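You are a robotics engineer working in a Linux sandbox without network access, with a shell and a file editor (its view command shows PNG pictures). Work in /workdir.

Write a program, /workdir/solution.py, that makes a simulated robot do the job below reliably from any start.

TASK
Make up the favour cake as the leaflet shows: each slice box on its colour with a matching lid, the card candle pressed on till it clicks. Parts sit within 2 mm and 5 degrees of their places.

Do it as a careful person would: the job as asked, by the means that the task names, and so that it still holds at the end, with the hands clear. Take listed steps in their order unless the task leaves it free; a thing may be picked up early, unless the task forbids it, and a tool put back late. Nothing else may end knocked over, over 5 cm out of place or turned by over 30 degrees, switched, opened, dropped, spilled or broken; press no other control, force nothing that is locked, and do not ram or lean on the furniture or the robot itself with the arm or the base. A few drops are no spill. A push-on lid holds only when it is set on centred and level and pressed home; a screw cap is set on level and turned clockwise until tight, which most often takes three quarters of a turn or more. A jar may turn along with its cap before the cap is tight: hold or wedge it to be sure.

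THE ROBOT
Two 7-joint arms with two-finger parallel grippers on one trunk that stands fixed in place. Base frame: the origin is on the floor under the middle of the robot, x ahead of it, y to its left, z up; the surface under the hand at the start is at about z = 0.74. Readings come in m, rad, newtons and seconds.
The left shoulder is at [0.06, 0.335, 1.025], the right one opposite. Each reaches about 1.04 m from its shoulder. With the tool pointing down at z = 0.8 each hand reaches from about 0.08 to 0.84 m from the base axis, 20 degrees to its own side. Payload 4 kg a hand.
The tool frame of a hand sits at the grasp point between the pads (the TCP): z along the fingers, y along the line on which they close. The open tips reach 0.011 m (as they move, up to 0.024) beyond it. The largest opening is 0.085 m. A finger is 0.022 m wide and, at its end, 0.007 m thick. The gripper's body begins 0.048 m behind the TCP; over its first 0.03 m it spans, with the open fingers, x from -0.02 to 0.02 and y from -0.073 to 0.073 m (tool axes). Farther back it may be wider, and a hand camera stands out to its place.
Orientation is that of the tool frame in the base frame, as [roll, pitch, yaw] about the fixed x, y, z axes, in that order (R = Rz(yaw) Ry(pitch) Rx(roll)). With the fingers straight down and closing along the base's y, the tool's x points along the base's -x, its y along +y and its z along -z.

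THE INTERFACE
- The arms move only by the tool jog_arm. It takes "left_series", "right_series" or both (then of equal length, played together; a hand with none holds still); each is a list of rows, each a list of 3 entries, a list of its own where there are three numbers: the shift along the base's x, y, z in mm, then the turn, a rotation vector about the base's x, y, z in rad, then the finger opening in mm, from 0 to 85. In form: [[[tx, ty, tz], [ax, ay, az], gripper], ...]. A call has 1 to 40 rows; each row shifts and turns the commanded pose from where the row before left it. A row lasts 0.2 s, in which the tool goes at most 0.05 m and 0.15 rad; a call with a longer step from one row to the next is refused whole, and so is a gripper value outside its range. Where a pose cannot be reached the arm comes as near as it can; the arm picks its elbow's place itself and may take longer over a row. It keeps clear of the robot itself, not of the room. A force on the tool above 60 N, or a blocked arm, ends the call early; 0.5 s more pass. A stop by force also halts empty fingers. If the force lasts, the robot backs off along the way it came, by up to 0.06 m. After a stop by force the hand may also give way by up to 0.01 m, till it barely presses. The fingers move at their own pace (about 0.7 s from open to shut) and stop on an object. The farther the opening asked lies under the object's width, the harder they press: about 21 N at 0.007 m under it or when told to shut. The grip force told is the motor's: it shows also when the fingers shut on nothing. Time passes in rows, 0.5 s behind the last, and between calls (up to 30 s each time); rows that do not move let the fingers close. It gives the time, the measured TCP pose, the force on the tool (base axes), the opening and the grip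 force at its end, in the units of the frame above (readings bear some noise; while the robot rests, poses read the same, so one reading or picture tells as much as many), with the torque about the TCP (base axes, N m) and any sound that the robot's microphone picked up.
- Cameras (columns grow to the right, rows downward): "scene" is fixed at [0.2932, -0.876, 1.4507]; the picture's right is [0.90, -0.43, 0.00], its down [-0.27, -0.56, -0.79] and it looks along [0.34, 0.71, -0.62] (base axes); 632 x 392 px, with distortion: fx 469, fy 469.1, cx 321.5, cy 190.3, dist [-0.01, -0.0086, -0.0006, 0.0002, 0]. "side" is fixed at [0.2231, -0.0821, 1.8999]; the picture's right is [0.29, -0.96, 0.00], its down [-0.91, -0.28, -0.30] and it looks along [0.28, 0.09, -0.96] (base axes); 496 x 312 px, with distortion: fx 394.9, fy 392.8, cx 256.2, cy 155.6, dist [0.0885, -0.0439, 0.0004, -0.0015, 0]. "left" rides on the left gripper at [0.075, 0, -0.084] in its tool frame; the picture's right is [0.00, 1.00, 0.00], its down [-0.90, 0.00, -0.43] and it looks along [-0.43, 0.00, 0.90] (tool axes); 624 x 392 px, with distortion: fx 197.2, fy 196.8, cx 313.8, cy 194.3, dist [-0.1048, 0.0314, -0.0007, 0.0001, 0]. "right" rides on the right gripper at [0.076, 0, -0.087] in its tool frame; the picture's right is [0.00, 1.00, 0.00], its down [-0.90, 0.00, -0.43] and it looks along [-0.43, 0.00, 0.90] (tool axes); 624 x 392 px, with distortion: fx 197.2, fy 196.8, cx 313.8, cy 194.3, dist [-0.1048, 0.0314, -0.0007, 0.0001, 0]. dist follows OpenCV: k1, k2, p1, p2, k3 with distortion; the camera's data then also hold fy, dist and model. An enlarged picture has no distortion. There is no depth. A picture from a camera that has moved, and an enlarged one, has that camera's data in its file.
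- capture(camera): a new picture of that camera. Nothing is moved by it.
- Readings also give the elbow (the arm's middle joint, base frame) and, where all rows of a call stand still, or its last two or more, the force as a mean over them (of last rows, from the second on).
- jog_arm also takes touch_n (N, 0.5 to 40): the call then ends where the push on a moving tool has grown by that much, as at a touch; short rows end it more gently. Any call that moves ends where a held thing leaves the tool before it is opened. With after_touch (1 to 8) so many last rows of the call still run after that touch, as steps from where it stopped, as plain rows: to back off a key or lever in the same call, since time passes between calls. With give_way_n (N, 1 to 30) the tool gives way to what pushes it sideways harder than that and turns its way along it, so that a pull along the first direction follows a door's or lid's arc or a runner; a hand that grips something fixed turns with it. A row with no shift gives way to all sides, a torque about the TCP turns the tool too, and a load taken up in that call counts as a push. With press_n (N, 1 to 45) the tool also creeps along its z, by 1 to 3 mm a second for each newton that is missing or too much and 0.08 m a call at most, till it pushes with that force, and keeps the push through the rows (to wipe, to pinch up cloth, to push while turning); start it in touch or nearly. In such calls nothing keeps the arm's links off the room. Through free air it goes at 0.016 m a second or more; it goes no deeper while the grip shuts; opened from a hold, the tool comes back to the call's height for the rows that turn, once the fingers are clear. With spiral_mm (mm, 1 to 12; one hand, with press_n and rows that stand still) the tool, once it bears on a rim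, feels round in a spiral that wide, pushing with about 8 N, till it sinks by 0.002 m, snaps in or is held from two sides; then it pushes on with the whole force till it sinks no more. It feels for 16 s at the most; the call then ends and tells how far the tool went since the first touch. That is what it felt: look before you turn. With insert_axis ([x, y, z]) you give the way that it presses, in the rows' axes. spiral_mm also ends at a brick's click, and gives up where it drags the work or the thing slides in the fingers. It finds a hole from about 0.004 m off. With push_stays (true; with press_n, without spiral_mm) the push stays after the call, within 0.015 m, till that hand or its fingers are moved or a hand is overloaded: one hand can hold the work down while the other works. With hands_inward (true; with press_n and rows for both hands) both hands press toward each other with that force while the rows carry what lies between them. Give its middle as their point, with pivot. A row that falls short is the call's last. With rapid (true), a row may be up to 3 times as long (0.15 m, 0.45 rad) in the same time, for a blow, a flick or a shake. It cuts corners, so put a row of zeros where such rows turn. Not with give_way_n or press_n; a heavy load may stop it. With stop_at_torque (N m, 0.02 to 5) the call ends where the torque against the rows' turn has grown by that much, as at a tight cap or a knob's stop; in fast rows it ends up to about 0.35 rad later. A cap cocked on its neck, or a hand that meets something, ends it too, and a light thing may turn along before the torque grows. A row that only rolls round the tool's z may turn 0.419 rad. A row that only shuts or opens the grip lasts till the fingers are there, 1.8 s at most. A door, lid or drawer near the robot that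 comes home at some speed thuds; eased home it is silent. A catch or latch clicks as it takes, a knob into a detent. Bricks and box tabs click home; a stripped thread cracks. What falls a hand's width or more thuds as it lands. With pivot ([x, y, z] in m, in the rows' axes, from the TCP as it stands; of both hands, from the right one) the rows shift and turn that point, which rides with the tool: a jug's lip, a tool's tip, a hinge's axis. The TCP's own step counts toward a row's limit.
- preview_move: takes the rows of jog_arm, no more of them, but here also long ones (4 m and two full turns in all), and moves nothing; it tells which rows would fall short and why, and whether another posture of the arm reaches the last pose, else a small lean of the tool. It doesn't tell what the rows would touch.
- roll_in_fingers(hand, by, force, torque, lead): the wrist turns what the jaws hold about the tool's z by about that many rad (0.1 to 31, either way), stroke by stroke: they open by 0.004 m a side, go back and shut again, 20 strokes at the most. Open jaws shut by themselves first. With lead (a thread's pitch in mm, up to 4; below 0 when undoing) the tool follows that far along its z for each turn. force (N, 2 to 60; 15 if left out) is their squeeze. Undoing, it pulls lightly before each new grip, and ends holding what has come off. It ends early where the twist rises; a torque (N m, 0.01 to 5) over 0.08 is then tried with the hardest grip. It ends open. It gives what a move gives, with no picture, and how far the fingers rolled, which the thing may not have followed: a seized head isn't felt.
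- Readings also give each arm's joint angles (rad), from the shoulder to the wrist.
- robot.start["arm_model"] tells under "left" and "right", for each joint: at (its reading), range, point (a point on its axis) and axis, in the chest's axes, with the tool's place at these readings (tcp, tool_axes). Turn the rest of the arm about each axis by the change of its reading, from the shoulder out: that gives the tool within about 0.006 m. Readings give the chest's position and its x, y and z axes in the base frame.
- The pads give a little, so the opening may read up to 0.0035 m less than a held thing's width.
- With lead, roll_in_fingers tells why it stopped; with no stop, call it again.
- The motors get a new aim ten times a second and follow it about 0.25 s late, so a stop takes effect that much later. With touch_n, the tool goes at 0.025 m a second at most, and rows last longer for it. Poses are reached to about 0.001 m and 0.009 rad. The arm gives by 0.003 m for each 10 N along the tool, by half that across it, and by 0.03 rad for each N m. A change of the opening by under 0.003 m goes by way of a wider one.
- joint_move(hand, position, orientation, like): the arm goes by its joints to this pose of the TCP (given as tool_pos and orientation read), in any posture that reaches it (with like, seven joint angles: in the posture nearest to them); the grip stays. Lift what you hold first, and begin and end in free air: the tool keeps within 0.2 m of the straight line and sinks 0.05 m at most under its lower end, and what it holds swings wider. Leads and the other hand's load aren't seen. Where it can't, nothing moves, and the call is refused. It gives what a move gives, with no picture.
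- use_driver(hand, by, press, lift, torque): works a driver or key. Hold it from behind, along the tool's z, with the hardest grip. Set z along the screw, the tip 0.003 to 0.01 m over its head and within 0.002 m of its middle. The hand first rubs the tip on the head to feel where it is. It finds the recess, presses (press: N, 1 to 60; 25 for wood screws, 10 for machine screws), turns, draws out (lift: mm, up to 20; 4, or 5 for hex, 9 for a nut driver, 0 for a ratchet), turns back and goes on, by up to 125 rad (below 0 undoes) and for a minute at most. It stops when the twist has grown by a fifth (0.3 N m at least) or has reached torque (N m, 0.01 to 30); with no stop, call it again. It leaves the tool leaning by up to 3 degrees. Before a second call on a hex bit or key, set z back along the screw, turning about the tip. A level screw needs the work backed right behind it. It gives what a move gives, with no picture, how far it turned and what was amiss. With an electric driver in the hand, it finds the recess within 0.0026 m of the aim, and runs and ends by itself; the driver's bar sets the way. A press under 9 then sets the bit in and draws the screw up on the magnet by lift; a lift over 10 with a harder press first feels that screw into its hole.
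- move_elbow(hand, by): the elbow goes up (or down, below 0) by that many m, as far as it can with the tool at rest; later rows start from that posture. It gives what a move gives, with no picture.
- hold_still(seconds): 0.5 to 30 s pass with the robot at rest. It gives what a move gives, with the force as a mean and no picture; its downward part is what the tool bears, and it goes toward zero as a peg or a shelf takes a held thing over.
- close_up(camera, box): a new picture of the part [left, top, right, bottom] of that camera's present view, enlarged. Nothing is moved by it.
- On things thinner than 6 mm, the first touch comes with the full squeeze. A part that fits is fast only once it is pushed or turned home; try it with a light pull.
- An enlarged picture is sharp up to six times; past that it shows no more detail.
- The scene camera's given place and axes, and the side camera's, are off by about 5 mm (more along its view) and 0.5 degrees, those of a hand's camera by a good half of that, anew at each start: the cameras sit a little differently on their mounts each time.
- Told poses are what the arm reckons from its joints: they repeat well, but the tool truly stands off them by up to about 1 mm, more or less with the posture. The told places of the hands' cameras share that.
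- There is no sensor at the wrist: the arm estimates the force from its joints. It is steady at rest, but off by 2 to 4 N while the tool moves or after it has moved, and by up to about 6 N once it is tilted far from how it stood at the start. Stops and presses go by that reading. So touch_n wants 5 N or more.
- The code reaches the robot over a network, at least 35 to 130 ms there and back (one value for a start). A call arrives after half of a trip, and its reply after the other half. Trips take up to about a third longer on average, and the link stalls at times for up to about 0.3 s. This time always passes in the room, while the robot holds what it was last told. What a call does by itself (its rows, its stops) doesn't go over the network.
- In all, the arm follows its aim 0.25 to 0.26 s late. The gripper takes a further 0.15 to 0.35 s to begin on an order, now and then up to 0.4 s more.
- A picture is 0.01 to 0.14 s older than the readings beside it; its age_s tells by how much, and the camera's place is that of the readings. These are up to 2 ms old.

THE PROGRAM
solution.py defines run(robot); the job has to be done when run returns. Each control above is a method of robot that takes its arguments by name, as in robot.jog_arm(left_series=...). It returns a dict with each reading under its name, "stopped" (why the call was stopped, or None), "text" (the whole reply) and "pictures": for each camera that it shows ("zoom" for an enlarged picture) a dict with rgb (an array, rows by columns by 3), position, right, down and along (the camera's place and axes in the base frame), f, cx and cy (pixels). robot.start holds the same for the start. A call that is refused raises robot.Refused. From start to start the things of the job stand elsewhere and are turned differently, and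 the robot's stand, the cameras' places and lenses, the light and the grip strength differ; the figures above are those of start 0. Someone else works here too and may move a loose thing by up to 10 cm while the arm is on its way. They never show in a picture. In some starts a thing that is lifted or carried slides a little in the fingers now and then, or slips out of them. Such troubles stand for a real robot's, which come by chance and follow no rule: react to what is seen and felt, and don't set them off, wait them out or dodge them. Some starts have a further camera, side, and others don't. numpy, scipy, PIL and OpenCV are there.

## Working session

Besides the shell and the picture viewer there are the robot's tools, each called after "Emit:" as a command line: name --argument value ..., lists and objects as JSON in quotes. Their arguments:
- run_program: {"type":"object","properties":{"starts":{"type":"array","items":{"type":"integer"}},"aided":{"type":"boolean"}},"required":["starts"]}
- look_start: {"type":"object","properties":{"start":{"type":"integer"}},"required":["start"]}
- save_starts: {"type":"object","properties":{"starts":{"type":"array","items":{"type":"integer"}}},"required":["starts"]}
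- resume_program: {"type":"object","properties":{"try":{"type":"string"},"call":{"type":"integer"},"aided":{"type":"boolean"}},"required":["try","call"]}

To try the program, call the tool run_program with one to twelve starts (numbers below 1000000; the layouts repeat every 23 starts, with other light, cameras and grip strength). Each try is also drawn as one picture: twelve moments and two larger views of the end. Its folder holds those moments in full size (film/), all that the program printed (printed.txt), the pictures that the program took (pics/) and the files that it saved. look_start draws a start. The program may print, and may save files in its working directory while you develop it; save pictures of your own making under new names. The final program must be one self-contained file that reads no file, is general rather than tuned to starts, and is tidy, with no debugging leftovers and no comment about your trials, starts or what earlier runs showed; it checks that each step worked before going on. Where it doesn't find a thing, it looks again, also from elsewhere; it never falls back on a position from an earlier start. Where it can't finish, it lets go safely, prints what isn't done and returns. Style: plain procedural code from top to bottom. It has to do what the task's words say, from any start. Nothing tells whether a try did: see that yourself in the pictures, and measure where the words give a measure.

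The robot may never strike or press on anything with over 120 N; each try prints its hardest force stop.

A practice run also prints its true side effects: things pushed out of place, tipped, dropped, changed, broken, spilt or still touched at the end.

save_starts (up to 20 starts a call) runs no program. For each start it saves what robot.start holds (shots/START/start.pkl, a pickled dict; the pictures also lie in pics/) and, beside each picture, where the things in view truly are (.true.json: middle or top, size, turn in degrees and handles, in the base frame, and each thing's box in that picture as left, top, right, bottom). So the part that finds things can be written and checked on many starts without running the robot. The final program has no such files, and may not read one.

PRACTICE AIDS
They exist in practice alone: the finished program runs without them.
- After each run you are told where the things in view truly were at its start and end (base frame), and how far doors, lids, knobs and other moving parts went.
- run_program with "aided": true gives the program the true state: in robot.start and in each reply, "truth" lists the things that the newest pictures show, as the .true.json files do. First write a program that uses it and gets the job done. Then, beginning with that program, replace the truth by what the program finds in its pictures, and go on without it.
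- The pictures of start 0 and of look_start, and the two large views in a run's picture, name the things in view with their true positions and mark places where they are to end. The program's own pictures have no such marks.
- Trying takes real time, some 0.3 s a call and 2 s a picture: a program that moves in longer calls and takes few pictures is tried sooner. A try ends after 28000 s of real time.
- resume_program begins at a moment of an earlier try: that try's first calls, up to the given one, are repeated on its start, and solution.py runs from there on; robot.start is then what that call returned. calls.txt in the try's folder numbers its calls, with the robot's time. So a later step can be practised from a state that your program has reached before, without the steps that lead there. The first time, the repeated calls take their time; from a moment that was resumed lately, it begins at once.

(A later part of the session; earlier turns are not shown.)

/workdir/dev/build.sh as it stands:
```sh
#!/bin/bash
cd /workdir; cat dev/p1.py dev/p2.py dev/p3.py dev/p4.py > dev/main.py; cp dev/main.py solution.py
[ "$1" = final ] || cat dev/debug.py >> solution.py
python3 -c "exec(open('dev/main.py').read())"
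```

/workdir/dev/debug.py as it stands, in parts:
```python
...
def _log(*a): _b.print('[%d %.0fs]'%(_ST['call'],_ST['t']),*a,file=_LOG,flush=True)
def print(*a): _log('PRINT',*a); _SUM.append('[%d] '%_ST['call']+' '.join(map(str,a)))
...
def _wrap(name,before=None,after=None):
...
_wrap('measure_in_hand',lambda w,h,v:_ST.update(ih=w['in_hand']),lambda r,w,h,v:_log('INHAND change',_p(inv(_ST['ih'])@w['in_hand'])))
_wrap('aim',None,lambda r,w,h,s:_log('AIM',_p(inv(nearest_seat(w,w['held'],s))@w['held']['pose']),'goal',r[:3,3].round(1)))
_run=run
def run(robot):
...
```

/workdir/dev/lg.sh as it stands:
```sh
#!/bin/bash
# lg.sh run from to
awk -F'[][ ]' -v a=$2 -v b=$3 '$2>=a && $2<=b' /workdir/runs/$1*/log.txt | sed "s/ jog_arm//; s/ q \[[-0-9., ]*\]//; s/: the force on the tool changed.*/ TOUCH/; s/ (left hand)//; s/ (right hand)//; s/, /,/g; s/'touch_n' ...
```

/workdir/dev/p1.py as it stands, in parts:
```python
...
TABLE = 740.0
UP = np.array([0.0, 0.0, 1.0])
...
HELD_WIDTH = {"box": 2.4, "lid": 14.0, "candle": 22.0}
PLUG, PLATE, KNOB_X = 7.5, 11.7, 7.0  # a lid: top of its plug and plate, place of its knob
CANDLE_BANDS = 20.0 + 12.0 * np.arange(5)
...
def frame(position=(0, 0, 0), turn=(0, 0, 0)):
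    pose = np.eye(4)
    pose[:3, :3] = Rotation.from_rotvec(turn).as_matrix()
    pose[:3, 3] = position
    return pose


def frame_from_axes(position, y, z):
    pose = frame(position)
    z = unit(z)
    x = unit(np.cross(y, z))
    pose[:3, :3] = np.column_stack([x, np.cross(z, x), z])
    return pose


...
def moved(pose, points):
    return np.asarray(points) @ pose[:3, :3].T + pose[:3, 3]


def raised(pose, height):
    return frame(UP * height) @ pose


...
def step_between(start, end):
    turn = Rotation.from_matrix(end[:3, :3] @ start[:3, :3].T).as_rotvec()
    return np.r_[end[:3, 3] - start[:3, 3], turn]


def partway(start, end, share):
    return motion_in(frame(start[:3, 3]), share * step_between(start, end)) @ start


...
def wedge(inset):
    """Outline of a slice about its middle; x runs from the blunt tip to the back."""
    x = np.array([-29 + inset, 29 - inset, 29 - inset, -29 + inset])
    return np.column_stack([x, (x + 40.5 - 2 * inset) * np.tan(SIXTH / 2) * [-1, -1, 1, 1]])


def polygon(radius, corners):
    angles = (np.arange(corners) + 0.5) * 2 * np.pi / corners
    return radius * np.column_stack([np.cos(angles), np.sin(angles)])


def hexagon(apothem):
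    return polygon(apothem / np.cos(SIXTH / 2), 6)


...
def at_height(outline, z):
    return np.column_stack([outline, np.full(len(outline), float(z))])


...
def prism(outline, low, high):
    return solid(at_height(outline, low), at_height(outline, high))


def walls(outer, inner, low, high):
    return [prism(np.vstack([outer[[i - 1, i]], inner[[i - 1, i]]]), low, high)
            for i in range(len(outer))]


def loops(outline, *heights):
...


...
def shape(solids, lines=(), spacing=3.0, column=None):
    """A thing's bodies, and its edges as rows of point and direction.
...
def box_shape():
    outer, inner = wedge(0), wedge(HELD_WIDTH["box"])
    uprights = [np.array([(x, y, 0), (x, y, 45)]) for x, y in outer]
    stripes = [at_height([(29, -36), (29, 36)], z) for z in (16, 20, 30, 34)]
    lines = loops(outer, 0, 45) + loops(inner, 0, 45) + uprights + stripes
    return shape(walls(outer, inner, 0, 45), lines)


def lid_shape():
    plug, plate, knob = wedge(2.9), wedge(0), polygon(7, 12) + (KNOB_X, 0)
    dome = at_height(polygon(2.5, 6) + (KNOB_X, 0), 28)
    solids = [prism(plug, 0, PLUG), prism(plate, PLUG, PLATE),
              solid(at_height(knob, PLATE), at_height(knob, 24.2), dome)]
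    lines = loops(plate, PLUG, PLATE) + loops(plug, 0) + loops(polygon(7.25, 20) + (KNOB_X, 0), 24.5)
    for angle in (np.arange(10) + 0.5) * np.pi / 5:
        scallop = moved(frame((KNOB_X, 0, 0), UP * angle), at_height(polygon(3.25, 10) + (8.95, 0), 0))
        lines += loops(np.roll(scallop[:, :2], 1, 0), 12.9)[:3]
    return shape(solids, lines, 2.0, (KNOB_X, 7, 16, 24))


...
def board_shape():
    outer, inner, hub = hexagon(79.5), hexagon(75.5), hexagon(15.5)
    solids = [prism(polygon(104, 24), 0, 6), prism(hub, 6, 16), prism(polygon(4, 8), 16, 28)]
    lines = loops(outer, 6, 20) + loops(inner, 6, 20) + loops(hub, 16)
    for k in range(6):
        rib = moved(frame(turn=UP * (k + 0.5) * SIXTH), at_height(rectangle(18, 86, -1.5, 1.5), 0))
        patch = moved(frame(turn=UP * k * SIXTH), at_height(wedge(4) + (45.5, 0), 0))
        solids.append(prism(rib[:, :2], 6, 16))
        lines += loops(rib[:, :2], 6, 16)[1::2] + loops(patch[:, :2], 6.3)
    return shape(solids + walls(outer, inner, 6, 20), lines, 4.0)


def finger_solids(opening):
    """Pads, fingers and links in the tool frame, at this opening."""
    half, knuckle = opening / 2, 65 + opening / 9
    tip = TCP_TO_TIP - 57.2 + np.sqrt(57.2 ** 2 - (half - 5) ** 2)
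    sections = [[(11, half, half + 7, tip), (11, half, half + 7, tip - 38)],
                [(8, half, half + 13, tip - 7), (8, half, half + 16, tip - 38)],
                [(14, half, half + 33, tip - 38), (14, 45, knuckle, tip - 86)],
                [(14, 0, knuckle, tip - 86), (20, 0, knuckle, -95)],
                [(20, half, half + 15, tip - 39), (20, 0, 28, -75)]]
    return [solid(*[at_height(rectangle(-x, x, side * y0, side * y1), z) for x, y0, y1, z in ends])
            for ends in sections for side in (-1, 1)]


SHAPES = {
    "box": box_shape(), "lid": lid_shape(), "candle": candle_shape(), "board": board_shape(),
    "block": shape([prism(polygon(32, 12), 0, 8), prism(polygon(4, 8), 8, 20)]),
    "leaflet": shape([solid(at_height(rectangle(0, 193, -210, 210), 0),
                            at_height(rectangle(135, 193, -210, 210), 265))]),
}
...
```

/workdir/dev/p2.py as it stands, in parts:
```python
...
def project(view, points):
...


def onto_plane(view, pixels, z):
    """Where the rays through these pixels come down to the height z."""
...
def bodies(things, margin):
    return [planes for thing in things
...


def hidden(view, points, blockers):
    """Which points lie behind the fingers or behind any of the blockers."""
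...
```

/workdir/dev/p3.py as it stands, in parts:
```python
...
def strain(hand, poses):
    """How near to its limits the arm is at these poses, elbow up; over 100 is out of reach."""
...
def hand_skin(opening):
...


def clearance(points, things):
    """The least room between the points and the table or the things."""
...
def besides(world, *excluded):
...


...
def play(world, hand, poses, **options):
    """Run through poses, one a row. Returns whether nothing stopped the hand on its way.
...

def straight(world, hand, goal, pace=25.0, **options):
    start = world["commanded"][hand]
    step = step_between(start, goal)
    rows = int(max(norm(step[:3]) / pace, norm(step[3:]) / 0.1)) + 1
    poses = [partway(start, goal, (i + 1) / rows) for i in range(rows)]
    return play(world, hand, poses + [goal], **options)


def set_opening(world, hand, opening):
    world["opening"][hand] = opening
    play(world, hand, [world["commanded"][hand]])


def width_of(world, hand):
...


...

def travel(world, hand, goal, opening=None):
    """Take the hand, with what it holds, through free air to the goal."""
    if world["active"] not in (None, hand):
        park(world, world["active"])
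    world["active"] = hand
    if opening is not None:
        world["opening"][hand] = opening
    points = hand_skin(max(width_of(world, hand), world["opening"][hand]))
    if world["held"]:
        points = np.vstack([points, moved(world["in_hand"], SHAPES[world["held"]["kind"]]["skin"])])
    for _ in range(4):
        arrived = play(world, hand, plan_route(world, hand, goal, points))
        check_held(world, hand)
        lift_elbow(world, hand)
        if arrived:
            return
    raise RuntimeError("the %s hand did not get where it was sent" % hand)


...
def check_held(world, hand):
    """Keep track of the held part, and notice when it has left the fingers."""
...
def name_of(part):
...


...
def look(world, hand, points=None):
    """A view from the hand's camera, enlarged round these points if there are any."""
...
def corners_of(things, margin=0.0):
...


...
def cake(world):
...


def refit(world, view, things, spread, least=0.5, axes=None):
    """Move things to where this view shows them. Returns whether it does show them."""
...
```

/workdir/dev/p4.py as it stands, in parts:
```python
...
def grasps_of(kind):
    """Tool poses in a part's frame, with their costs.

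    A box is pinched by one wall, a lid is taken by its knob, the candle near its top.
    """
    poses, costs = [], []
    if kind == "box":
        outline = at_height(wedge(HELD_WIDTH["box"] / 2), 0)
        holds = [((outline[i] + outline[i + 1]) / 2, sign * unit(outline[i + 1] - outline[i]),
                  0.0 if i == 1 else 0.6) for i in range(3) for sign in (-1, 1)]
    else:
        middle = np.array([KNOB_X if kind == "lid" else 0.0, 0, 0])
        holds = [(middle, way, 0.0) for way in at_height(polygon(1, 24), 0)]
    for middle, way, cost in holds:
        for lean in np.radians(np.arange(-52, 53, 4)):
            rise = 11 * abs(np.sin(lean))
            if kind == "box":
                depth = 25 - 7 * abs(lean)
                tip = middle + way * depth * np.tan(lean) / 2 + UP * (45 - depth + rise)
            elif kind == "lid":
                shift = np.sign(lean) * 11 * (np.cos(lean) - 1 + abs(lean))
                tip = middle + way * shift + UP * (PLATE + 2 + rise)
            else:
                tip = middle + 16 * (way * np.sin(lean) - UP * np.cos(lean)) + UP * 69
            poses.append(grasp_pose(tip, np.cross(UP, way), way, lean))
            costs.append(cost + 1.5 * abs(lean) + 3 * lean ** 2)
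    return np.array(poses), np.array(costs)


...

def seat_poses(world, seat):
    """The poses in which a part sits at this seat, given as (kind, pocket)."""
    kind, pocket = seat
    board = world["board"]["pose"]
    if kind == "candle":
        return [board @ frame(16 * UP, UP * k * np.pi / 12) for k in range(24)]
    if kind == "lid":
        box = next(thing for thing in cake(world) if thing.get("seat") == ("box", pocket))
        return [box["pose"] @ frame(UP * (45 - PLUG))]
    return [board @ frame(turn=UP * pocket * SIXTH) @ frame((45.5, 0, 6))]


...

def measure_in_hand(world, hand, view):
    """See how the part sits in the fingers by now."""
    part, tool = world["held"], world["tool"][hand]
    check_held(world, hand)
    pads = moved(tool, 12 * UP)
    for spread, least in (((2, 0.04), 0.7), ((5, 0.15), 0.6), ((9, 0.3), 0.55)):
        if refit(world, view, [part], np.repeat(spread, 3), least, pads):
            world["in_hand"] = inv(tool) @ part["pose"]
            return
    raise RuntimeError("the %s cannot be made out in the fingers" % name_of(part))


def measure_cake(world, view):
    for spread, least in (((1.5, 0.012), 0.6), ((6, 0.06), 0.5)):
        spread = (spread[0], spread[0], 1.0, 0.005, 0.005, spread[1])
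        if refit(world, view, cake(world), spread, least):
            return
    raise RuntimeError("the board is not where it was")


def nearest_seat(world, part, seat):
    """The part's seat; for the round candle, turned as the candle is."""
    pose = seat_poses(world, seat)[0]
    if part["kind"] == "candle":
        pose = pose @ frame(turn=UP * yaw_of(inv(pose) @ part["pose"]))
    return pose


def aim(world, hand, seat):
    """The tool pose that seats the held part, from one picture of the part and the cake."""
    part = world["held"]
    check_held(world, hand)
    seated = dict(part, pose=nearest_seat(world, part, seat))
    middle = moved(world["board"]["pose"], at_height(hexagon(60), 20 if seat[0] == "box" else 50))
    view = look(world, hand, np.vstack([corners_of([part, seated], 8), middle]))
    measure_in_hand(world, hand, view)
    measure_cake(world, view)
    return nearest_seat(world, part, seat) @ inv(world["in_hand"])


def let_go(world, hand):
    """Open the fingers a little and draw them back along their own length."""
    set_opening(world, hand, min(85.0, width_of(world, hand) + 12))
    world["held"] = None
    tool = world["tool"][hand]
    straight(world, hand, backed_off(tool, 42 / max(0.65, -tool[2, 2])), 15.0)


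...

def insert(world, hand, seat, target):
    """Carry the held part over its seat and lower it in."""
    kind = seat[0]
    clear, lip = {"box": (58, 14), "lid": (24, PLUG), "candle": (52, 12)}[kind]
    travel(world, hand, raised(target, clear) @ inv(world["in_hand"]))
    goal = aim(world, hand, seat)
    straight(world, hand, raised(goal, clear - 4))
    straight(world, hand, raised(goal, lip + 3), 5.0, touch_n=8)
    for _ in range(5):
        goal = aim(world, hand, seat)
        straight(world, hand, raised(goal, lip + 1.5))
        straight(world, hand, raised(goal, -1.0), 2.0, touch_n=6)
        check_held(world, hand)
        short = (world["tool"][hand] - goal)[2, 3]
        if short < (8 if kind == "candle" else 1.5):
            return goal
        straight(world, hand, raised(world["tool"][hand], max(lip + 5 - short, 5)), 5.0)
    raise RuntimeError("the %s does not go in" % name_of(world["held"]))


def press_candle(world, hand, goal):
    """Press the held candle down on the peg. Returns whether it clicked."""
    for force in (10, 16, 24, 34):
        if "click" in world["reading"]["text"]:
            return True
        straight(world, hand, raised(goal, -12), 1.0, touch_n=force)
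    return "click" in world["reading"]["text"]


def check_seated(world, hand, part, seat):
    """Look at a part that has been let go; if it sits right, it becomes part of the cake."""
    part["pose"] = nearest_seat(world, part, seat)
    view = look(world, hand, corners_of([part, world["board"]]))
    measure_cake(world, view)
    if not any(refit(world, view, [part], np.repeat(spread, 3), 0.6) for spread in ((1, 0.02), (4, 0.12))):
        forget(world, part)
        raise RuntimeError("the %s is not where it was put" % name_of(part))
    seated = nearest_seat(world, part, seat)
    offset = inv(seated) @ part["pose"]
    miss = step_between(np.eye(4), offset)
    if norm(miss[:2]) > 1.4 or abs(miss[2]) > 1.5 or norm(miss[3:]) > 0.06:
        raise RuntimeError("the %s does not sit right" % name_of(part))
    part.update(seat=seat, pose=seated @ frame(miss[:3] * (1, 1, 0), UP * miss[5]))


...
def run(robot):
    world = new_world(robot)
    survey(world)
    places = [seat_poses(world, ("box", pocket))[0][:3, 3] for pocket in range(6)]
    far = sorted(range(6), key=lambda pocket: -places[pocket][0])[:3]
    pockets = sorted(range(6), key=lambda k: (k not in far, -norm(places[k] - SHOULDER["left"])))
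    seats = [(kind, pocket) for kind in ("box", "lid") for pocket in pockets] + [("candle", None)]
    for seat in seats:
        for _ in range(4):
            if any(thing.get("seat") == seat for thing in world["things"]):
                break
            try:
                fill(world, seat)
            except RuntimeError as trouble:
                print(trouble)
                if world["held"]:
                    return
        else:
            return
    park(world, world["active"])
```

```bash
cd /workdir && cat > /tmp/e.py <<'E'
def sub(f,*pairs):
    p='/workdir/dev/'+f; s=open(p).read()
    for a,b in zip(pairs[::2],pairs[1::2]):
        if a not in s: print('MISSING in',f,':',a[:70])
        s=s.replace(a,b)
    open(p,'w').write(s)
def between(f,a,b,new):
    p='/workdir/dev/'+f; s=open(p).read()
    i=s.index(a); j=s.index(b,i) if b else len(s)
    open(p,'w').write(s[:i]+new+s[j:])
E
cp /tmp/e.py dev/ed.py; python3 - <<'E'
exec(open('/workdir/dev/ed.py').read())
sub('p1.py','7.5, 11.7, 7.0','7.0, 11.0, 7.0',
'x = np.array([-29 + inset, 29 - inset, 29 - inset, -29 + inset])','x = (29.2 - inset) * np.array([-1, 1, 1, -1])','x + 40.5 -','x + 40.9 -',
'(29, -36), (29, 36)','(29.2, -36), (29.2, 36)','loops(inner, 0, 45) + uprights','loops(inner, 3, 45) + uprights',
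'return shape(walls(outer, inner, 0, 45), lines)','return shape(walls(outer, inner, 0, 45) + [prism(outer, 0, 3)], lines)',
'wedge(2.9)','wedge(3.1)','(KNOB_X, 0), 28)','(KNOB_X, 0), 27.5)','knob, 24.2)','knob, 23.6)','(KNOB_X, 0), 24.5)','(KNOB_X, 0), 23.9)','(8.95, 0)','(9, 0)','12.9)','12.2)','7, 16, 24)','7, 15, 23)','wedge(4) +','wedge(4.2) +',
'(14, half, half + 33, tip - 38)','(14, half, half + 33, tip - 42)','(20, half, half + 15, tip - 39)','(20, half, half + 14, tip - 44)','(8, half, half + 16, tip - 38)','(8, half, half + 16, tip - 42)')
between('p3.py','def straight(','def set_opening','''def straight(world, hand, goal, pace=25.0, **options):
    start = world["commanded"][hand]
    step = step_between(start, goal)
    rows = int(max(norm(step[:3]) / pace, norm(step[3:]) / 0.1)) + 1
    poses = [partway(start, goal, (i + 1) / rows) for i in range(rows)]
    arrived = play(world, hand, poses + [goal], **options)
    if not arrived and "on the row's line" in world["reading"]["text"]:
        gone = step_between(start, world["tool"][hand])[:3]
        world["commanded"][hand] = partway(start, goal, gone @ step[:3] / max(step[:3] @ step[:3], 1))
    return arrived


''')
between('p4.py','def measure_in_hand','def nearest_seat','''def measure_in_hand(world, hand, view):
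    """See how the part sits in the fingers by now: it can slide and turn between the pads."""
    part, tool = world["held"], world["tool"][hand]
    check_held(world, hand)
    pads = frame_from_axes(moved(tool, 12 * UP), tool[:3, 1], part["pose"][:3, 2])
    for slide, turn, least in ((2, 0.03, 0.72), (5, 0.12, 0.62), (9, 0.3, 0.55)):
        if refit(world, view, [part], (slide, 1, slide, turn / 5, turn, turn), least, pads):
            world["in_hand"] = inv(tool) @ part["pose"]
            return
    raise RuntimeError("the %s cannot be made out in the fingers" % name_of(part))


def measure_cake(world, view):
    for shift, turn, least in ((1.5, 0.012, 0.55), (6, 0.06, 0.45)):
        if refit(world, view, cake(world), (shift, shift, 1, 0.005, 0.005, turn), least):
            return
    raise RuntimeError("the board is not where it was")


''')
between('p4.py','def aim(','def let_go','''def look_at_seat(world, hand, seat):
    """A view of the held part and its seat, in which the cake is measured anew."""
    part = world["held"]
    check_held(world, hand)
    seated = dict(part, pose=nearest_seat(world, part, seat))
    middle = moved(world["board"]["pose"], at_height(hexagon(60), 20 if seat[0] == "box" else 50))
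    view = look(world, hand, np.vstack([corners_of([part, seated], 8), middle]))
    measure_cake(world, view)
    return view


def beside_cake(world, hand, above):
    """The tool pose nearest to this one from which no other part shows behind the held lid."""
    others = besides(world, world["held"])
    parts = bodies([thing for thing in others if thing["kind"] in HELD_WIDTH], 0)
    outline = at_height(np.linspace(wedge(-3), np.roll(wedge(-3), 1, 0), 5).reshape(-1, 2), PLATE)
    options = []
    for distance in range(30, 140, 15):
        for shift in at_height(polygon(distance, 12), 0):
            pose = frame(shift) @ above
            view = {"pose": pose @ world["cameras"][hand]["mount"], "lens": np.eye(3), "fingers": []}
            behind = onto_plane(view, project(view, moved(pose @ world["in_hand"], outline)), TABLE)
            options.append((distance + 15 * hidden(view, behind, parts).sum() + 10 * strain(hand, pose), pose))
    points = carried_skin(world, hand)
    free = (pose for _, pose in sorted(options, key=lambda option: option[0])
            if clearance(moved(pose, points), others) > 13)
    return next(free, above)


''')
between('p4.py','def insert(','def press_candle','''def insert(world, hand, seat, target):
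    """Carry the held part to its seat and lower it in until it bears there."""
    part, kind = world["held"], seat[0]
    clear, lip, slack = {"box": (58, 14, 6), "lid": (24, PLUG, 4), "candle": (52, 12, 8)}[kind]
    goal = target @ inv(world["in_hand"])
    for nudge in at_height(np.vstack([np.zeros((2, 2)), polygon(0.9, 4)]), 0):
        above = raised(goal, clear)
        travel(world, hand, beside_cake(world, hand, above) if kind == "lid" else above)
        view = look_at_seat(world, hand, seat)
        measure_in_hand(world, hand, view)
        if kind == "lid":
            refit(world, view, [seated_at(world, ("box", seat[1]))], (0.5, 0.5, 0.01, 1e-4, 1e-4, 0.01), 0.6)
        goal = nearest_seat(world, part, seat) @ inv(world["in_hand"])
        travel(world, hand, raised(goal, clear))
        if not straight(world, hand, raised(goal, lip + 5), 5.0, touch_n=8):
            check_held(world, hand)
            continue
        view = look_at_seat(world, hand, seat)
        if kind != "lid":
            measure_in_hand(world, hand, view)
        goal = frame(nudge) @ nearest_seat(world, part, seat) @ inv(world["in_hand"])
        straight(world, hand, raised(goal, lip + 2))
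        straight(world, hand, raised(goal, -3), 1.5, touch_n=6)
        check_held(world, hand)
        if (world["tool"][hand] - goal)[2, 3] < slack:
            return goal
        straight(world, hand, raised(goal, lip + 5), 3.0)
    raise RuntimeError("the %s does not go in" % name_of(part))


''')
sub('p4.py','''        box = next(thing for thing in cake(world) if thing.get("seat") == ("box", pocket))
        return [box["pose"] @''','''        return [seated_at(world, ("box", pocket))["pose"] @''',
'def seat_poses(','''def seated_at(world, seat):
    return next((thing for thing in world["things"] if thing.get("seat") == seat), None)


def seat_poses(''','PLATE + 2 + rise','PLATE + 2.5 + rise','> 1.4 or abs(miss[2]) > 1.5 or norm(miss[3:]) > 0.06','> 1.9 or abs(miss[2]) > 1.9 or norm(miss[3:]) > 0.07',
'''            if any(thing.get("seat") == seat for thing in world["things"]):''','            if seated_at(world, seat):','for _ in range(4):\n            if seated','for _ in range(7):\n            if seated')
sub('p3.py','''    points = hand_skin(max(width_of(world, hand), world["opening"][hand]))
    if world["held"]:
        points = np.vstack([points, moved(world["in_hand"], SHAPES[world["held"]["kind"]]["skin"])])
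''','''    points = carried_skin(world, hand)
''','def travel(','''def carried_skin(world, hand):
    """Points all over the hand and what it holds, in the tool frame."""
    points = hand_skin(max(width_of(world, hand), world["opening"][hand]))
    if world["held"]:
        points = np.vstack([points, moved(world["in_hand"], SHAPES[world["held"]["kind"]]["skin"])])
    return points


def travel(''')
between('debug.py',"_wrap('aim'",'_run=run','''def _st(r,w,h,g,pace=0,**k):
    if w['held'] and pace==1.5: _log('DOWN',w['held']['kind'],'tool-goal',(w['tool'][h]-g)[:3,3].round(1)-(0,0,3),w['reading'][h+'_contact_force'])
_wrap('straight',None,_st)
''')
E
dev/build.sh
```

```text
(no output)
```

Emit:
run_program --starts '[0,1,2,3,4,5]' --aided true

```text
start 0: the program ran to its end; ended at 226 s after 138 calls; force stops 0; side effects: none; picture: runs/012_start0/film.png
truly, at the start (base frame, m): cake board middle [0.615, -0.02, 0.754], turned -90.0 degrees; pink slice box middle [0.544, 0.192, 0.762], turned -35.0 degrees; pink slice lid middle [0.765, -0.107, 0.754], turned -96.0 degrees; yellow slice box middle [0.751, 0.163, 0.762], turned -110.0 degrees; yellow slice lid middle [0.668, -0.356, 0.754], turned 92.0 degrees; teal slice box middle [0.623, 0.343, 0.762], turned -102.0 degrees; teal slice lid middle [0.551, -0.256, 0.754], turned -83.0 degrees; pink slice box middle [0.42, 0.0, 0.762], turned -86.0 degrees; pink slice lid middle [0.355, -0.375, 0.754], turned 95.0 degrees; yellow slice box middle [0.4, 0.31, 0.762], turned -112.0 degrees; yellow slice lid middle [0.712, -0.253, 0.754], turned 30.0 degrees; teal slice box middle [0.75, 0.309, 0.762], turned -79.0 degrees; teal slice lid middle [0.82, -0.403, 0.754], turned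 129.0 degrees; card candle middle [0.756, 0.072, 0.8], turned -73.0 degrees; peg block middle [0.756, 0.072, 0.75], turned -73.0 degrees
truly, at the end (base frame, m): cake board middle [0.615, -0.02, 0.754], turned -90.0 degrees; pink slice box middle [0.571, -0.02, 0.768], turned 90.0 degrees; pink slice lid middle [0.765, -0.107, 0.754], turned -96.0 degrees; yellow slice box middle [0.593, -0.059, 0.768], turned 150.0 degrees; yellow slice lid middle [0.668, -0.356, 0.754], turned 92.0 degrees; teal slice box middle [0.623, 0.343, 0.762], turned -102.0 degrees; teal slice lid middle [0.551, -0.256, 0.754], turned -83.0 degrees; pink slice box middle [0.661, -0.02, 0.768], turned -90.0 degrees; pink slice lid middle [0.355, -0.375, 0.754], turned 95.0 degrees; yellow slice box middle [0.638, 0.019, 0.768], turned -30.0 degrees; yellow slice lid middle [0.712, -0.253, 0.754], turned 30.0 degrees; teal slice box middle [0.638, -0.058, 0.768], turned -150.0 degrees; teal slice lid middle [0.82, -0.403, 0.754], turned 129.0 degrees; card candle middle [0.756, 0.072, 0.8], turned -73.0 degrees; peg block middle [0.756, 0.072, 0.75], turned -73.0 degrees; leaflet middle [0.913, -0.011, 0.873], turned -90.0 degrees
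[138] no teal box is in sight and in reach
[138] no teal box is in sight and in reach
[138] no teal box is in sight and in reach
[138] no teal box is in sight and in reach
[138] no teal box is in sight and in reach
[138] no teal box is in sight and in reach
[138] no teal box is in sight and in reach
real 271 s cpu 18 s, 55 pictures

start 1: the program ran to its end; ended at 525 s after 283 calls; force stops 0; side effects: none; picture: runs/012_start1/film.png
truly, at the start (base frame, m): cake board middle [0.615, -0.02, 0.754], turned -90.0 degrees; pink slice box middle [0.393, -0.034, 0.762], turned -101.0 degrees; pink slice lid middle [0.815, -0.376, 0.754], turned 32.0 degrees; yellow slice box middle [0.433, 0.208, 0.762], turned -148.0 degrees; yellow slice lid middle [0.501, -0.214, 0.754], turned 10.0 degrees; teal slice box middle [0.649, 0.377, 0.762], turned 154.0 degrees; teal slice lid middle [0.615, -0.216, 0.754], turned 112.0 degrees; pink slice box middle [0.57, 0.177, 0.762], turned -137.0 degrees; pink slice lid middle [0.389, -0.3, 0.754], turned 71.0 degrees; yellow slice box middle [0.407, 0.349, 0.762], turned 83.0 degrees; yellow slice lid middle [0.729, -0.228, 0.754], turned 133.0 degrees; teal slice box middle [0.807, 0.289, 0.762], turned -167.0 degrees; teal slice lid middle [0.678, -0.363, 0.754], turned -167.0 degrees; card candle middle [0.755, -0.02, 0.8], turned -88.0 degrees; peg block middle [0.755, -0.02, 0.75], turned -88.0 degrees; leaflet middle [0.896, -0.03, 0.873], turned -91.0 degrees
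truly, at the end (base frame, m): cake board middle [0.616, -0.02, 0.754], turned -90.0 degrees; pink slice box middle [0.571, -0.02, 0.768], turned 90.0 degrees; pink slice lid middle [0.571, -0.02, 0.798], turned 89.0 degrees; yellow slice box middle [0.638, 0.019, 0.768], turned -30.0 degrees; yellow slice lid middle [0.594, -0.059, 0.798], turned 150.0 degrees; teal slice box middle [0.639, -0.059, 0.768], turned -150.0 degrees; teal slice lid middle [0.593, 0.019, 0.798], turned 30.0 degrees; pink slice box middle [0.661, -0.02, 0.768], turned -90.0 degrees; pink slice lid middle [0.661, -0.019, 0.798], turned -90.0 degrees; yellow slice box middle [0.594, -0.059, 0.768], turned 150.0 degrees; yellow slice lid middle [0.638, 0.019, 0.798], turned -30.0 degrees; teal slice box middle [0.593, 0.019, 0.768], turned 30.0 degrees; teal slice lid middle [0.639, -0.059, 0.798], turned -150.0 degrees; card candle middle [0.616, -0.02, 0.809], turned -88.0 degrees; brass button middle [0.503, 0.69, 0.746], turned -90.0 degrees; long divider middle [0.567, 0.715, 0.766], turned -90.0 degrees
[161] the teal lid is no longer where it was
real 630 s cpu 34 s, 93 pictures

start 2: the program ran to its end; ended at 234 s after 139 calls; force stops 0; side effects: none; picture: runs/012_start2/film.png
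truly, at the start (base frame, m): cake board middle [0.606, -0.036, 0.754], turned -89.0 degrees; pink slice box middle [0.52, 0.148, 0.762], turned 62.0 degrees; pink slice lid middle [0.796, -0.403, 0.754], turned 90.0 degrees; yellow slice box middle [0.646, 0.145, 0.762], turned -153.0 degrees; yellow slice lid middle [0.414, -0.075, 0.754], turned 87.0 degrees; teal slice box middle [0.628, 0.278, 0.762], turned 70.0 degrees; teal slice lid middle [0.556, -0.267, 0.754], turned 95.0 degrees; pink slice box middle [0.39, 0.037, 0.762], turned -108.0 degrees; pink slice lid middle [0.576, -0.379, 0.754], turned 160.0 degrees; yellow slice box middle [0.49, 0.293, 0.762], turned -128.0 degrees; yellow slice lid middle [0.654, -0.273, 0.754], turned 33.0 degrees; teal slice box middle [0.772, 0.311, 0.762], turned 154.0 degrees; teal slice lid middle [0.791, -0.287, 0.754], turned -18.0 degrees; card candle middle [0.733, 0.151, 0.8], turned -88.0 degrees; peg block middle [0.733, 0.151, 0.75], turned -88.0 degrees
truly, at the end (base frame, m): cake board middle [0.605, -0.036, 0.754], turned -89.0 degrees; pink slice box middle [0.651, -0.035, 0.768], turned -88.0 degrees; pink slice lid middle [0.796, -0.403, 0.754], turned 90.0 degrees; yellow slice box middle [0.584, -0.076, 0.768], turned 152.0 degrees; yellow slice lid middle [0.414, -0.075, 0.754], turned 87.0 degrees; teal slice box middle [0.628, 0.278, 0.762], turned 70.0 degrees; teal slice lid middle [0.556, -0.267, 0.754], turned 95.0 degrees; pink slice box middle [0.56, -0.037, 0.768], turned 92.0 degrees; pink slice lid middle [0.576, -0.379, 0.754], turned 160.0 degrees; yellow slice box middle [0.626, 0.003, 0.768], turned -28.0 degrees; yellow slice lid middle [0.654, -0.273, 0.754], turned 33.0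 degrees; teal slice box middle [0.629, -0.075, 0.768], turned -148.0 degrees; teal slice lid middle [0.791, -0.287, 0.754], turned -18.0 degrees; card candle middle [0.733, 0.151, 0.8], turned -88.0 degrees; peg block middle [0.733, 0.151, 0.75], turned -88.0 degrees; leaflet middle [0.898, 0.017, 0.873], turned -90.0 degrees
[139] no teal box is in sight and in reach
[139] no teal box is in sight and in reach
[139] no teal box is in sight and in reach
[139] no teal box is in sight and in reach
[139] no teal box is in sight and in reach
[139] no teal box is in sight and in reach
[139] no teal box is in sight and in reach
real 328 s cpu 19 s, 57 pictures

start 3: the program ran to its end; ended at 499 s after 293 calls; force stops 0; side effects: cake candle is still touched; picture: runs/012_start3/film.png
truly, at the start (base frame, m): cake board middle [0.601, 0.032, 0.754], turned -91.0 degrees; pink slice box middle [0.511, 0.289, 0.762], turned -80.0 degrees; pink slice lid middle [0.724, -0.138, 0.754], turned 145.0 degrees; yellow slice box middle [0.743, 0.364, 0.762], turned 3.0 degrees; yellow slice lid middle [0.395, -0.105, 0.754], turned -133.0 degrees; teal slice box middle [0.642, 0.419, 0.762], turned -82.0 degrees; teal slice lid middle [0.68, -0.378, 0.754], turned 7.0 degrees; pink slice box middle [0.65, 0.24, 0.762], turned -91.0 degrees; pink slice lid middle [0.393, -0.368, 0.754], turned 149.0 degrees; yellow slice box middle [0.384, 0.032, 0.762], turned -110.0 degrees; yellow slice lid middle [0.508, -0.175, 0.754], turned -98.0 degrees; teal slice box middle [0.503, 0.428, 0.762], turned 48.0 degrees; teal slice lid middle [0.609, -0.184, 0.754], turned -72.0 degrees; card candle middle [0.749, 0.12, 0.8], turned -90.0 degrees
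truly, at the end (base frame, m): cake board middle [0.602, 0.033, 0.806], turned -91.0 degrees; pink slice box middle [0.648, 0.032, 0.821], turned -91.0 degrees; pink slice lid middle [0.648, 0.032, 0.85], turned -91.0 degrees; yellow slice box middle [0.58, -0.006, 0.821], turned 149.0 degrees; yellow slice lid middle [0.58, -0.006, 0.85], turned 150.0 degrees; teal slice box middle [0.625, -0.007, 0.821], turned -151.0 degrees; teal slice lid middle [0.581, 0.071, 0.851], turned 29.0 degrees; pink slice box middle [0.558, 0.033, 0.821], turned 89.0 degrees; pink slice lid middle [0.558, 0.033, 0.851], turned 89.0 degrees; yellow slice box middle [0.626, 0.071, 0.821], turned -31.0 degrees; yellow slice lid middle [0.626, 0.072, 0.851], turned -31.0 degrees; teal slice box middle [0.581, 0.072, 0.821], turned 29.0 degrees; teal slice lid middle [0.625, -0.007, 0.85], turned -150.0 degrees; card candle middle [0.602, 0.032, 0.861], turned -91.0 degrees; peg block middle [0.749, 0.12, 0.75], turned -90.0 degrees; leaflet middle [0.904, -0.003, 0.873], turned -85.0 degrees
[66] the pink box is no longer where it was
[285] the candle does not sit right
[293] the board is not where it was
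real 672 s cpu 36 s, 98 pictures

start 4: the program ran to its end; ended at 918 s after 462 calls; force stops 0; side effects: none; picture: runs/012_start4/film.png
truly, at the start (base frame, m): cake board middle [0.665, -0.07, 0.754], turned -90.0 degrees; pink slice box middle [0.499, 0.148, 0.762], turned 162.0 degrees; pink slice lid middle [0.847, -0.349, 0.754], turned -83.0 degrees; yellow slice box middle [0.424, -0.029, 0.762], turned -56.0 degrees; yellow slice lid middle [0.484, -0.238, 0.754], turned -100.0 degrees; teal slice box middle [0.782, 0.118, 0.762], turned -174.0 degrees; teal slice lid middle [0.652, -0.29, 0.754], turned -128.0 degrees; pink slice box middle [0.642, 0.143, 0.762], turned 111.0 degrees; pink slice lid middle [0.515, -0.47, 0.754], turned -64.0 degrees; yellow slice box middle [0.54, 0.333, 0.762], turned -102.0 degrees; yellow slice lid middle [0.77, -0.238, 0.754], turned 174.0 degrees; teal slice box middle [0.674, 0.328, 0.762], turned 113.0 degrees; teal slice lid middle [0.716, -0.515, 0.754], turned -159.0 degrees; card candle middle [0.812, 0.007, 0.8], turned -90.0 degrees
truly, at the end (base frame, m): cake board middle [0.666, -0.071, 0.754], turned -90.0 degrees; pink slice box middle [0.712, -0.071, 0.768], turned -90.0 degrees; pink slice lid middle [0.612, -0.076, 0.801], turned -30.0 degrees; yellow slice box middle [0.689, -0.032, 0.768], turned -30.0 degrees; yellow slice lid middle [0.689, -0.032, 0.798], turned -30.0 degrees; teal slice box middle [0.689, -0.11, 0.768], turned -150.0 degrees; teal slice lid middle [0.689, -0.11, 0.798], turned -150.0 degrees; pink slice box middle [0.622, -0.071, 0.768], turned 90.0 degrees; pink slice lid middle [0.712, -0.07, 0.798], turned -90.0 degrees; yellow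 slice box middle [0.644, -0.111, 0.768], turned 150.0 degrees; yellow slice lid middle [0.644, -0.11, 0.798], turned 150.0 degrees; teal slice box middle [0.643, -0.033, 0.768], turned 30.0 degrees; teal slice lid middle [0.716, -0.515, 0.754], turned -159.0 degrees; card candle middle [0.812, 0.007, 0.8], turned -90.0 degrees; long divider middle [0.617, 0.665, 0.766], turned -90.0 degrees; long divider middle [0.653, 0.665, 0.766], turned -90.0 degrees
[285] the pink lid does not sit right
[287] the pink lid is no longer where it was
[322] no pink lid is in sight and in reach
[356] no pink lid is in sight and in reach
[391] no pink lid is in sight and in reach
[427] no pink lid is in sight and in reach
[462] no pink lid is in sight and in reach
real 1068 s cpu 45 s, 163 pictures

start 5: the program ran to its end; ended at 103 s after 58 calls; force stops 0; side effects: none; picture: runs/012_start5/film.png
truly, at the start (base frame, m): cake board middle [0.599, -0.051, 0.754], turned -91.0 degrees; pink slice box middle [0.326, 0.001, 0.762], turned -110.0 degrees; pink slice lid middle [0.817, -0.446, 0.754], turned -168.0 degrees; yellow slice box middle [0.822, 0.156, 0.762], turned -10.0 degrees; yellow slice lid middle [0.451, -0.257, 0.754], turned 176.0 degrees; teal slice box middle [0.568, 0.289, 0.762], turned 164.0 degrees; teal slice lid middle [0.462, -0.417, 0.754], turned 40.0 degrees; pink slice box middle [0.567, 0.129, 0.762], turned 98.0 degrees; pink slice lid middle [0.609, -0.433, 0.754], turned -90.0 degrees; yellow slice box middle [0.45, 0.28, 0.762], turned 62.0 degrees; yellow slice lid middle [0.693, -0.296, 0.754], turned -141.0 degrees; teal slice box middle [0.748, 0.274, 0.762], turned -152.0 degrees; teal slice lid middle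 [0.582, -0.315, 0.754], turned -81.0 degrees; card candle middle [0.704, 0.102, 0.8], turned -70.0 degrees; peg block middle [0.704, 0.102, 0.75], turned -70.0 degrees; leaflet middle [0.891, -0.115, 0.873], turned -90.0 degrees
truly, at the end (base frame, m): cake board middle [0.599, -0.051, 0.754], turned -91.0 degrees; pink slice box middle [0.326, 0.001, 0.762], turned -110.0 degrees; pink slice lid middle [0.817, -0.446, 0.754], turned -168.0 degrees; yellow slice box middle [0.822, 0.156, 0.762], turned -10.0 degrees; yellow slice lid middle [0.451, -0.257, 0.754], turned 176.0 degrees; teal slice box middle [0.568, 0.289, 0.762], turned 164.0 degrees; teal slice lid middle [0.462, -0.417, 0.754], turned 40.0 degrees; pink slice box middle [0.567, 0.129, 0.762], turned 98.0 degrees; pink slice lid middle [0.609, -0.433, 0.754], turned -90.0 degrees; yellow slice box middle [0.45, 0.28, 0.762], turned 62.0 degrees; yellow slice lid middle [0.693, -0.296, 0.754], turned -141.0 degrees; teal slice box middle [0.748, 0.274, 0.762], turned -152.0 degrees; teal slice lid middle [0.582, -0.315, 0.754], turned -81.0 degrees; card candle middle [0.704, 0.102, 0.8], turned -70.0 degrees; brass button middle [0.503, 0.64, 0.746], turned -90.0 degrees; peg block middle [0.704, 0.102, 0.75], turned -70.0 degrees
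[58] no teal box is in sight and in reach
[58] no teal box is in sight and in reach
[58] no teal box is in sight and in reach
[58] no teal box is in sight and in reach
[58] no teal box is in sight and in reach
[58] no teal box is in sight and in reach
[58] no teal box is in sight and in reach
real 166 s cpu 15 s, 35 pictures
```

```bash
cd /workdir; for s in 0 2 5; do grep -E 'THING box teal' runs/012_start$s/log.txt; done; n=$(grep "FILL ('candle'" runs/012_start1/log.txt | head -1 | tr -d '[' | cut -d' ' -f1); dev/lg.sh 012_start1 $n 283 | tail -n +4; dev/lg.sh 012_start3 272 285; for s in 0 1 2 3 4; do grep -h DOWN runs/012_start$s/log.txt | sed 's/.*DOWN //; s/ tool-goal//; s/\] \[.*/]/' | tr '\n' ' '; echo; done
```

```text
[57 90s] THING box teal ([622.3, 345.8, 785.1], [-179.7, -0.4, -12.2])
[57 90s] THING box teal ([750.3, 311.7, 739.2], [-0.0, 0.0, 11.6])
[58 94s] THING box teal ([628.5, 279.8, 784.8], [-180.0, 0.0, 159.8])
[58 94s] THING box teal ([773.3, 313.3, 739.5], [-0.1, -0.0, -116.3])
[58 102s] THING box teal ([567.6, 290.1, 784.6], [-179.9, 0.0, -106.5])
[58 102s] THING box teal ([748.5, 274.8, 784.9], [-179.9, 0.0, -61.7])
[262 482s] FILL ('candle',None)
[262 482s] PLAN candle ([755.4,-19.9,748.1],[0.1,-0.0,-0.0]) 0.59 right lean 12 to None ()
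[262 482s] PICK candle right ([755.4,-19.9,748.1],[0.1,-0.0,-0.0])
[263 486s]   . right 13  [744.2,-25.0,874.0] F [-0.5,0.3,-0.2] w 0.0396 0.0 
[264 486s]   fit#143 candle 1 ([754.3,-19.7,748.3],[0.1,-0.1,-0.0]) share 0.95 moved 1.2
[265 487s]   . right 2  [743.4,-24.4,869.6] F [0.2,-0.9,0.3] w 0.0396 0.1 
[266 490s]   . right 11 {t8} [752.8,-20.3,824.1] F [-0.2,-0.6,0.7] w 0.0396 0.0 
[267 491s]   . right 1  [752.8,-20.3,824.5] F [-0.4,-0.7,1.3] w 0.0221 35.6 
[268 493s]   . right 5  [753.3,-20.6,844.3] F [0.2,-1.0,1.1] w 0.0221 35.4 
[269 497s]   . right 16  [613.8,-21.2,885.9] F [0.7,-0.7,-0.2] w 0.0221 35.8 
[270 497s]   fit#144 board 13 ([615.0,-20.4,741.5],[-0.1,-0.1,0.1]) share 0.79 moved 1.0
[270 497s]   fit#145 candle 1 ([615.3,-20.3,809.9],[0.4,-0.2,-0.0]) share 0.87 moved 0.8
[270 497s] INHAND change ([-0.2,-0.1,0.8],[0.2,-0.1,0.0])
[271 499s]   . right 4  [613.9,-20.8,885.0] F [-0.7,-0.9,-0.3] w 0.0221 36.0 
[272 501s]   . right 8 {t8} [613.7,-20.4,850.7] F [-0.6,-0.8,0.4] w 0.0221 36.0 
[273 501s]   fit#146 board 13 ([614.9,-20.6,741.9],[-0.2,-0.1,0.1]) share 0.86 moved 0.5
[273 501s]   fit#147 candle 1 ([614.9,-20.0,775.2],[-0.0,0.1,-0.0]) share 0.86 moved 0.5
[273 501s] INHAND change ([0.0,0.2,0.5],[0.1,0.1,-0.0])
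[274 502s]   . right 2  [613.6,-20.3,847.9] F [-0.4,-0.2,0.5] w 0.0221 36.0 
[275 506s]   . right 13 {t6} [613.4,-20.3,832.6] F [0.1,-0.5,1.5] w 0.0221 35.7 !! ['heard: snap',"stopped in row 13 TOUCH
[275 506s] DOWN candle tool-goal [ 0.1  0.4 -0.9] [0.1,-0.5,1.5]
[276 508s]   . right 13 {t10} [613.5,-20.3,832.6] F [-0.3,-0.3,1.5] w 0.0221 35.9 !! ["stopped in row 9 TOUCH
[277 512s]   . right 13 {t16} [613.5,-20.3,832.6] F [-0.3,-0.8,0.4] w 0.0221 35.8 !! ["stopped in row 13 TOUCH
[278 515s]   . right 13 {t24} [613.7,-20.1,832.5] F [-5.3,-4.6,16.2] w 0.0221 36.0 
[279 517s]   . right 5 {t34} [613.9,-20.0,832.5] F [-6.8,-5.4,20.5] w 0.0221 36.1 
[280 518s]   . right 1  [613.7,-20.1,832.5] F [0.3,-0.4,-0.2] w 0.0343 0.0 
[281 520s]   . right 5  [605.6,-23.6,865.9] F [0.4,-0.4,-0.1] w 0.0343 0.1 
[282 520s]   fit#148 board 13 ([615.3,-20.4,741.5],[-0.3,-0.1,0.2]) share 0.83 moved 0.6
[282 520s]   fit#149 candle 1 ([615.4,-20.5,757.9],[-0.4,0.3,-0.0]) share 0.75 moved 0.6
[282 520s] SEATED ('candle',None) ([0.2,-0.2,0.3],[-0.1,0.4,-0.0])
[283 525s]   . right 20  [380.5,-559.7,1033.7] F [0.6,-0.2,0.4] w 0.0343 0.0 
[272 461s]   . left 17  [601.6,31.9,886.8] F [-0.2,0.9,0.1] w 0.0221 45.1 
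[273 461s]   fit#142 board 13 ([601.1,32.4,741.8],[0.1,-0.1,-0.9]) share 0.80 moved 1.7
[273 461s]   fit#143 candle 1 ([602.6,31.1,810.1],[0.1,-0.0,-0.8]) share 0.91 moved 0.5
[273 461s] INHAND change ([0.3,-0.4,0.2],[-0.1,-0.1,0.0])
[274 463s]   . left 4  [600.6,33.3,886.9] F [0.4,-0.2,-0.9] w 0.0221 44.6 
[275 465s]   . left 9 {t8} [600.3,33.4,851.3] F [-0.2,0.8,1.3] w 0.0221 44.6 
[276 465s]   fit#144 board 13 ([601.1,32.2,742.0],[0.1,-0.0,-0.9]) share 0.78 moved 0.3
[276 465s]   fit#145 candle 1 ([601.5,32.6,774.9],[0.2,-0.0,-0.8]) share 0.92 moved 0.4
[276 465s] INHAND change ([0.2,0.1,0.4],[0.1,0.0,-0.0])
[277 466s]   . left 2  [600.0,32.9,847.8] F [-1.0,1.0,2.8] w 0.0221 44.9 
[278 470s]   . left 13 {t6} [599.8,32.6,834.2] F [1.2,1.4,1.7] w 0.0221 44.7 !! ['heard: snap',"stopped in row 13 TOUCH
[278 470s] DOWN candle tool-goal [-0.1 -0.4 -0.1] [1.2,1.4,1.7]
[279 472s]   . left 13 {t10} [599.9,32.6,834.2] F [1.2,0.8,0.5] w 0.0221 45.5 !! ["stopped in row 8 TOUCH
[280 475s]   . left 13 {t16} [600.0,32.5,834.2] F [1.3,0.9,0.4] w 0.0221 45.2 !! ["stopped in row 12 TOUCH
[281 478s]   . left 13 {t24} [600.2,32.4,834.1] F [-5.0,4.7,18.0] w 0.0221 44.8 
[282 480s]   . left 5 {t34} [600.4,32.2,834.0] F [-5.1,5.5,23.3] w 0.0221 44.5 
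[283 482s]   . left 1  [600.3,32.3,834.0] F [0.0,1.2,0.8] w 0.0346 0.0 
[284 484s]   . left 5  [596.0,35.8,865.9] F [0.2,0.6,0.6] w 0.0346 0.0 
[285 484s]   fit#146 board 13 ([601.9,31.8,741.6],[0.1,0.0,-0.9]) share 0.78 moved 0.9
[285 484s]   fit#147 candle 1 ([600.0,33.0,758.4],[-0.5,-1.1,-0.8]) share 0.68 moved 1.4
[285 484s] PRINT the candle does not sit right
[285 484s] FILL ('candle',None)
[285 484s] PLAN candle ([600.0,33.0,758.4],[-0.5,-1.1,-0.8]) 0.0 left lean 0 to None ()
[285 484s] PICK candle left ([600.0,33.0,758.4],[-0.5,-1.1,-0.8])
box [-0.1  0.4  0.5] box [0.8 0.4 0. ] box [0.4 0.  0.3] box [ 0.3 -0.3  0.3] box [ 0.4 -0.4 -0.2] 
box [ 0.3 -1.1  0.6] box [0.4 0.5 1.7] box [ 1. -0.  1.] box [0.2 0.2 1.2] box [ 0.3 -0.1  0.5] box [ 0.  -0.2  0.4] lid [0.3 0.4 1. ] lid [0.  0.7 0.2] lid [-0.2  0.3 -0.2] lid [0.3 0.1 0.7] lid [-0.2  0.4 -0.3] lid [0.2 0.7 1.4] candle [ 0.1  0.4 -0.9] 
box [ 0.8 -0.3  0.9] box [ 0.5 -0.3  0.7] box [ 0.1 -0.   0.5] box [-0.3 -0.4  0.8] box [-0.6 -0.3  0.2] 
box [ 0.7 -0.4  0.9] box [ 0.7 -0.6  0.4] box [ 0.2 -0.2  0.1] box [0.3 0.  0.6] box [ 0.3 -0.4  0.7] box [ 0.1 -0.2  0.1] lid [0.3 0.5 0.3] lid [ 0.2 -0.   0.4] lid [0.1 0.6 0.3] lid [ 0.5  0.5 -0.4] lid [ 0.3  0.  -0.5] lid [ 0.1  0.1 -0.3] candle [-0.1 -0.4 -0.1] 
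box [ 0.5 -0.   9.6] box [ 0.8 -0.3 -2.3] box [0.6 0.1 0.7] box [0.1 0.6 0.3] box [ 0.2 -0.9  0.6] box [ 0.2 -0.3 -0.1] box [ 0.  -0.4  0.4] lid [0.2 0.3 0.9] lid [ 0.8  0.2 -0.2] lid [0.1 0.6 0.8] lid [ 0.4  0.3 -0.3] lid [ 0.1 -0.3  5.1] lid [0.8 0.2 4.9] lid [1.2 0.  5.3] lid [ 0.6 -0.2  5. ] lid [ 1.6 -0.4  3.7] 
```

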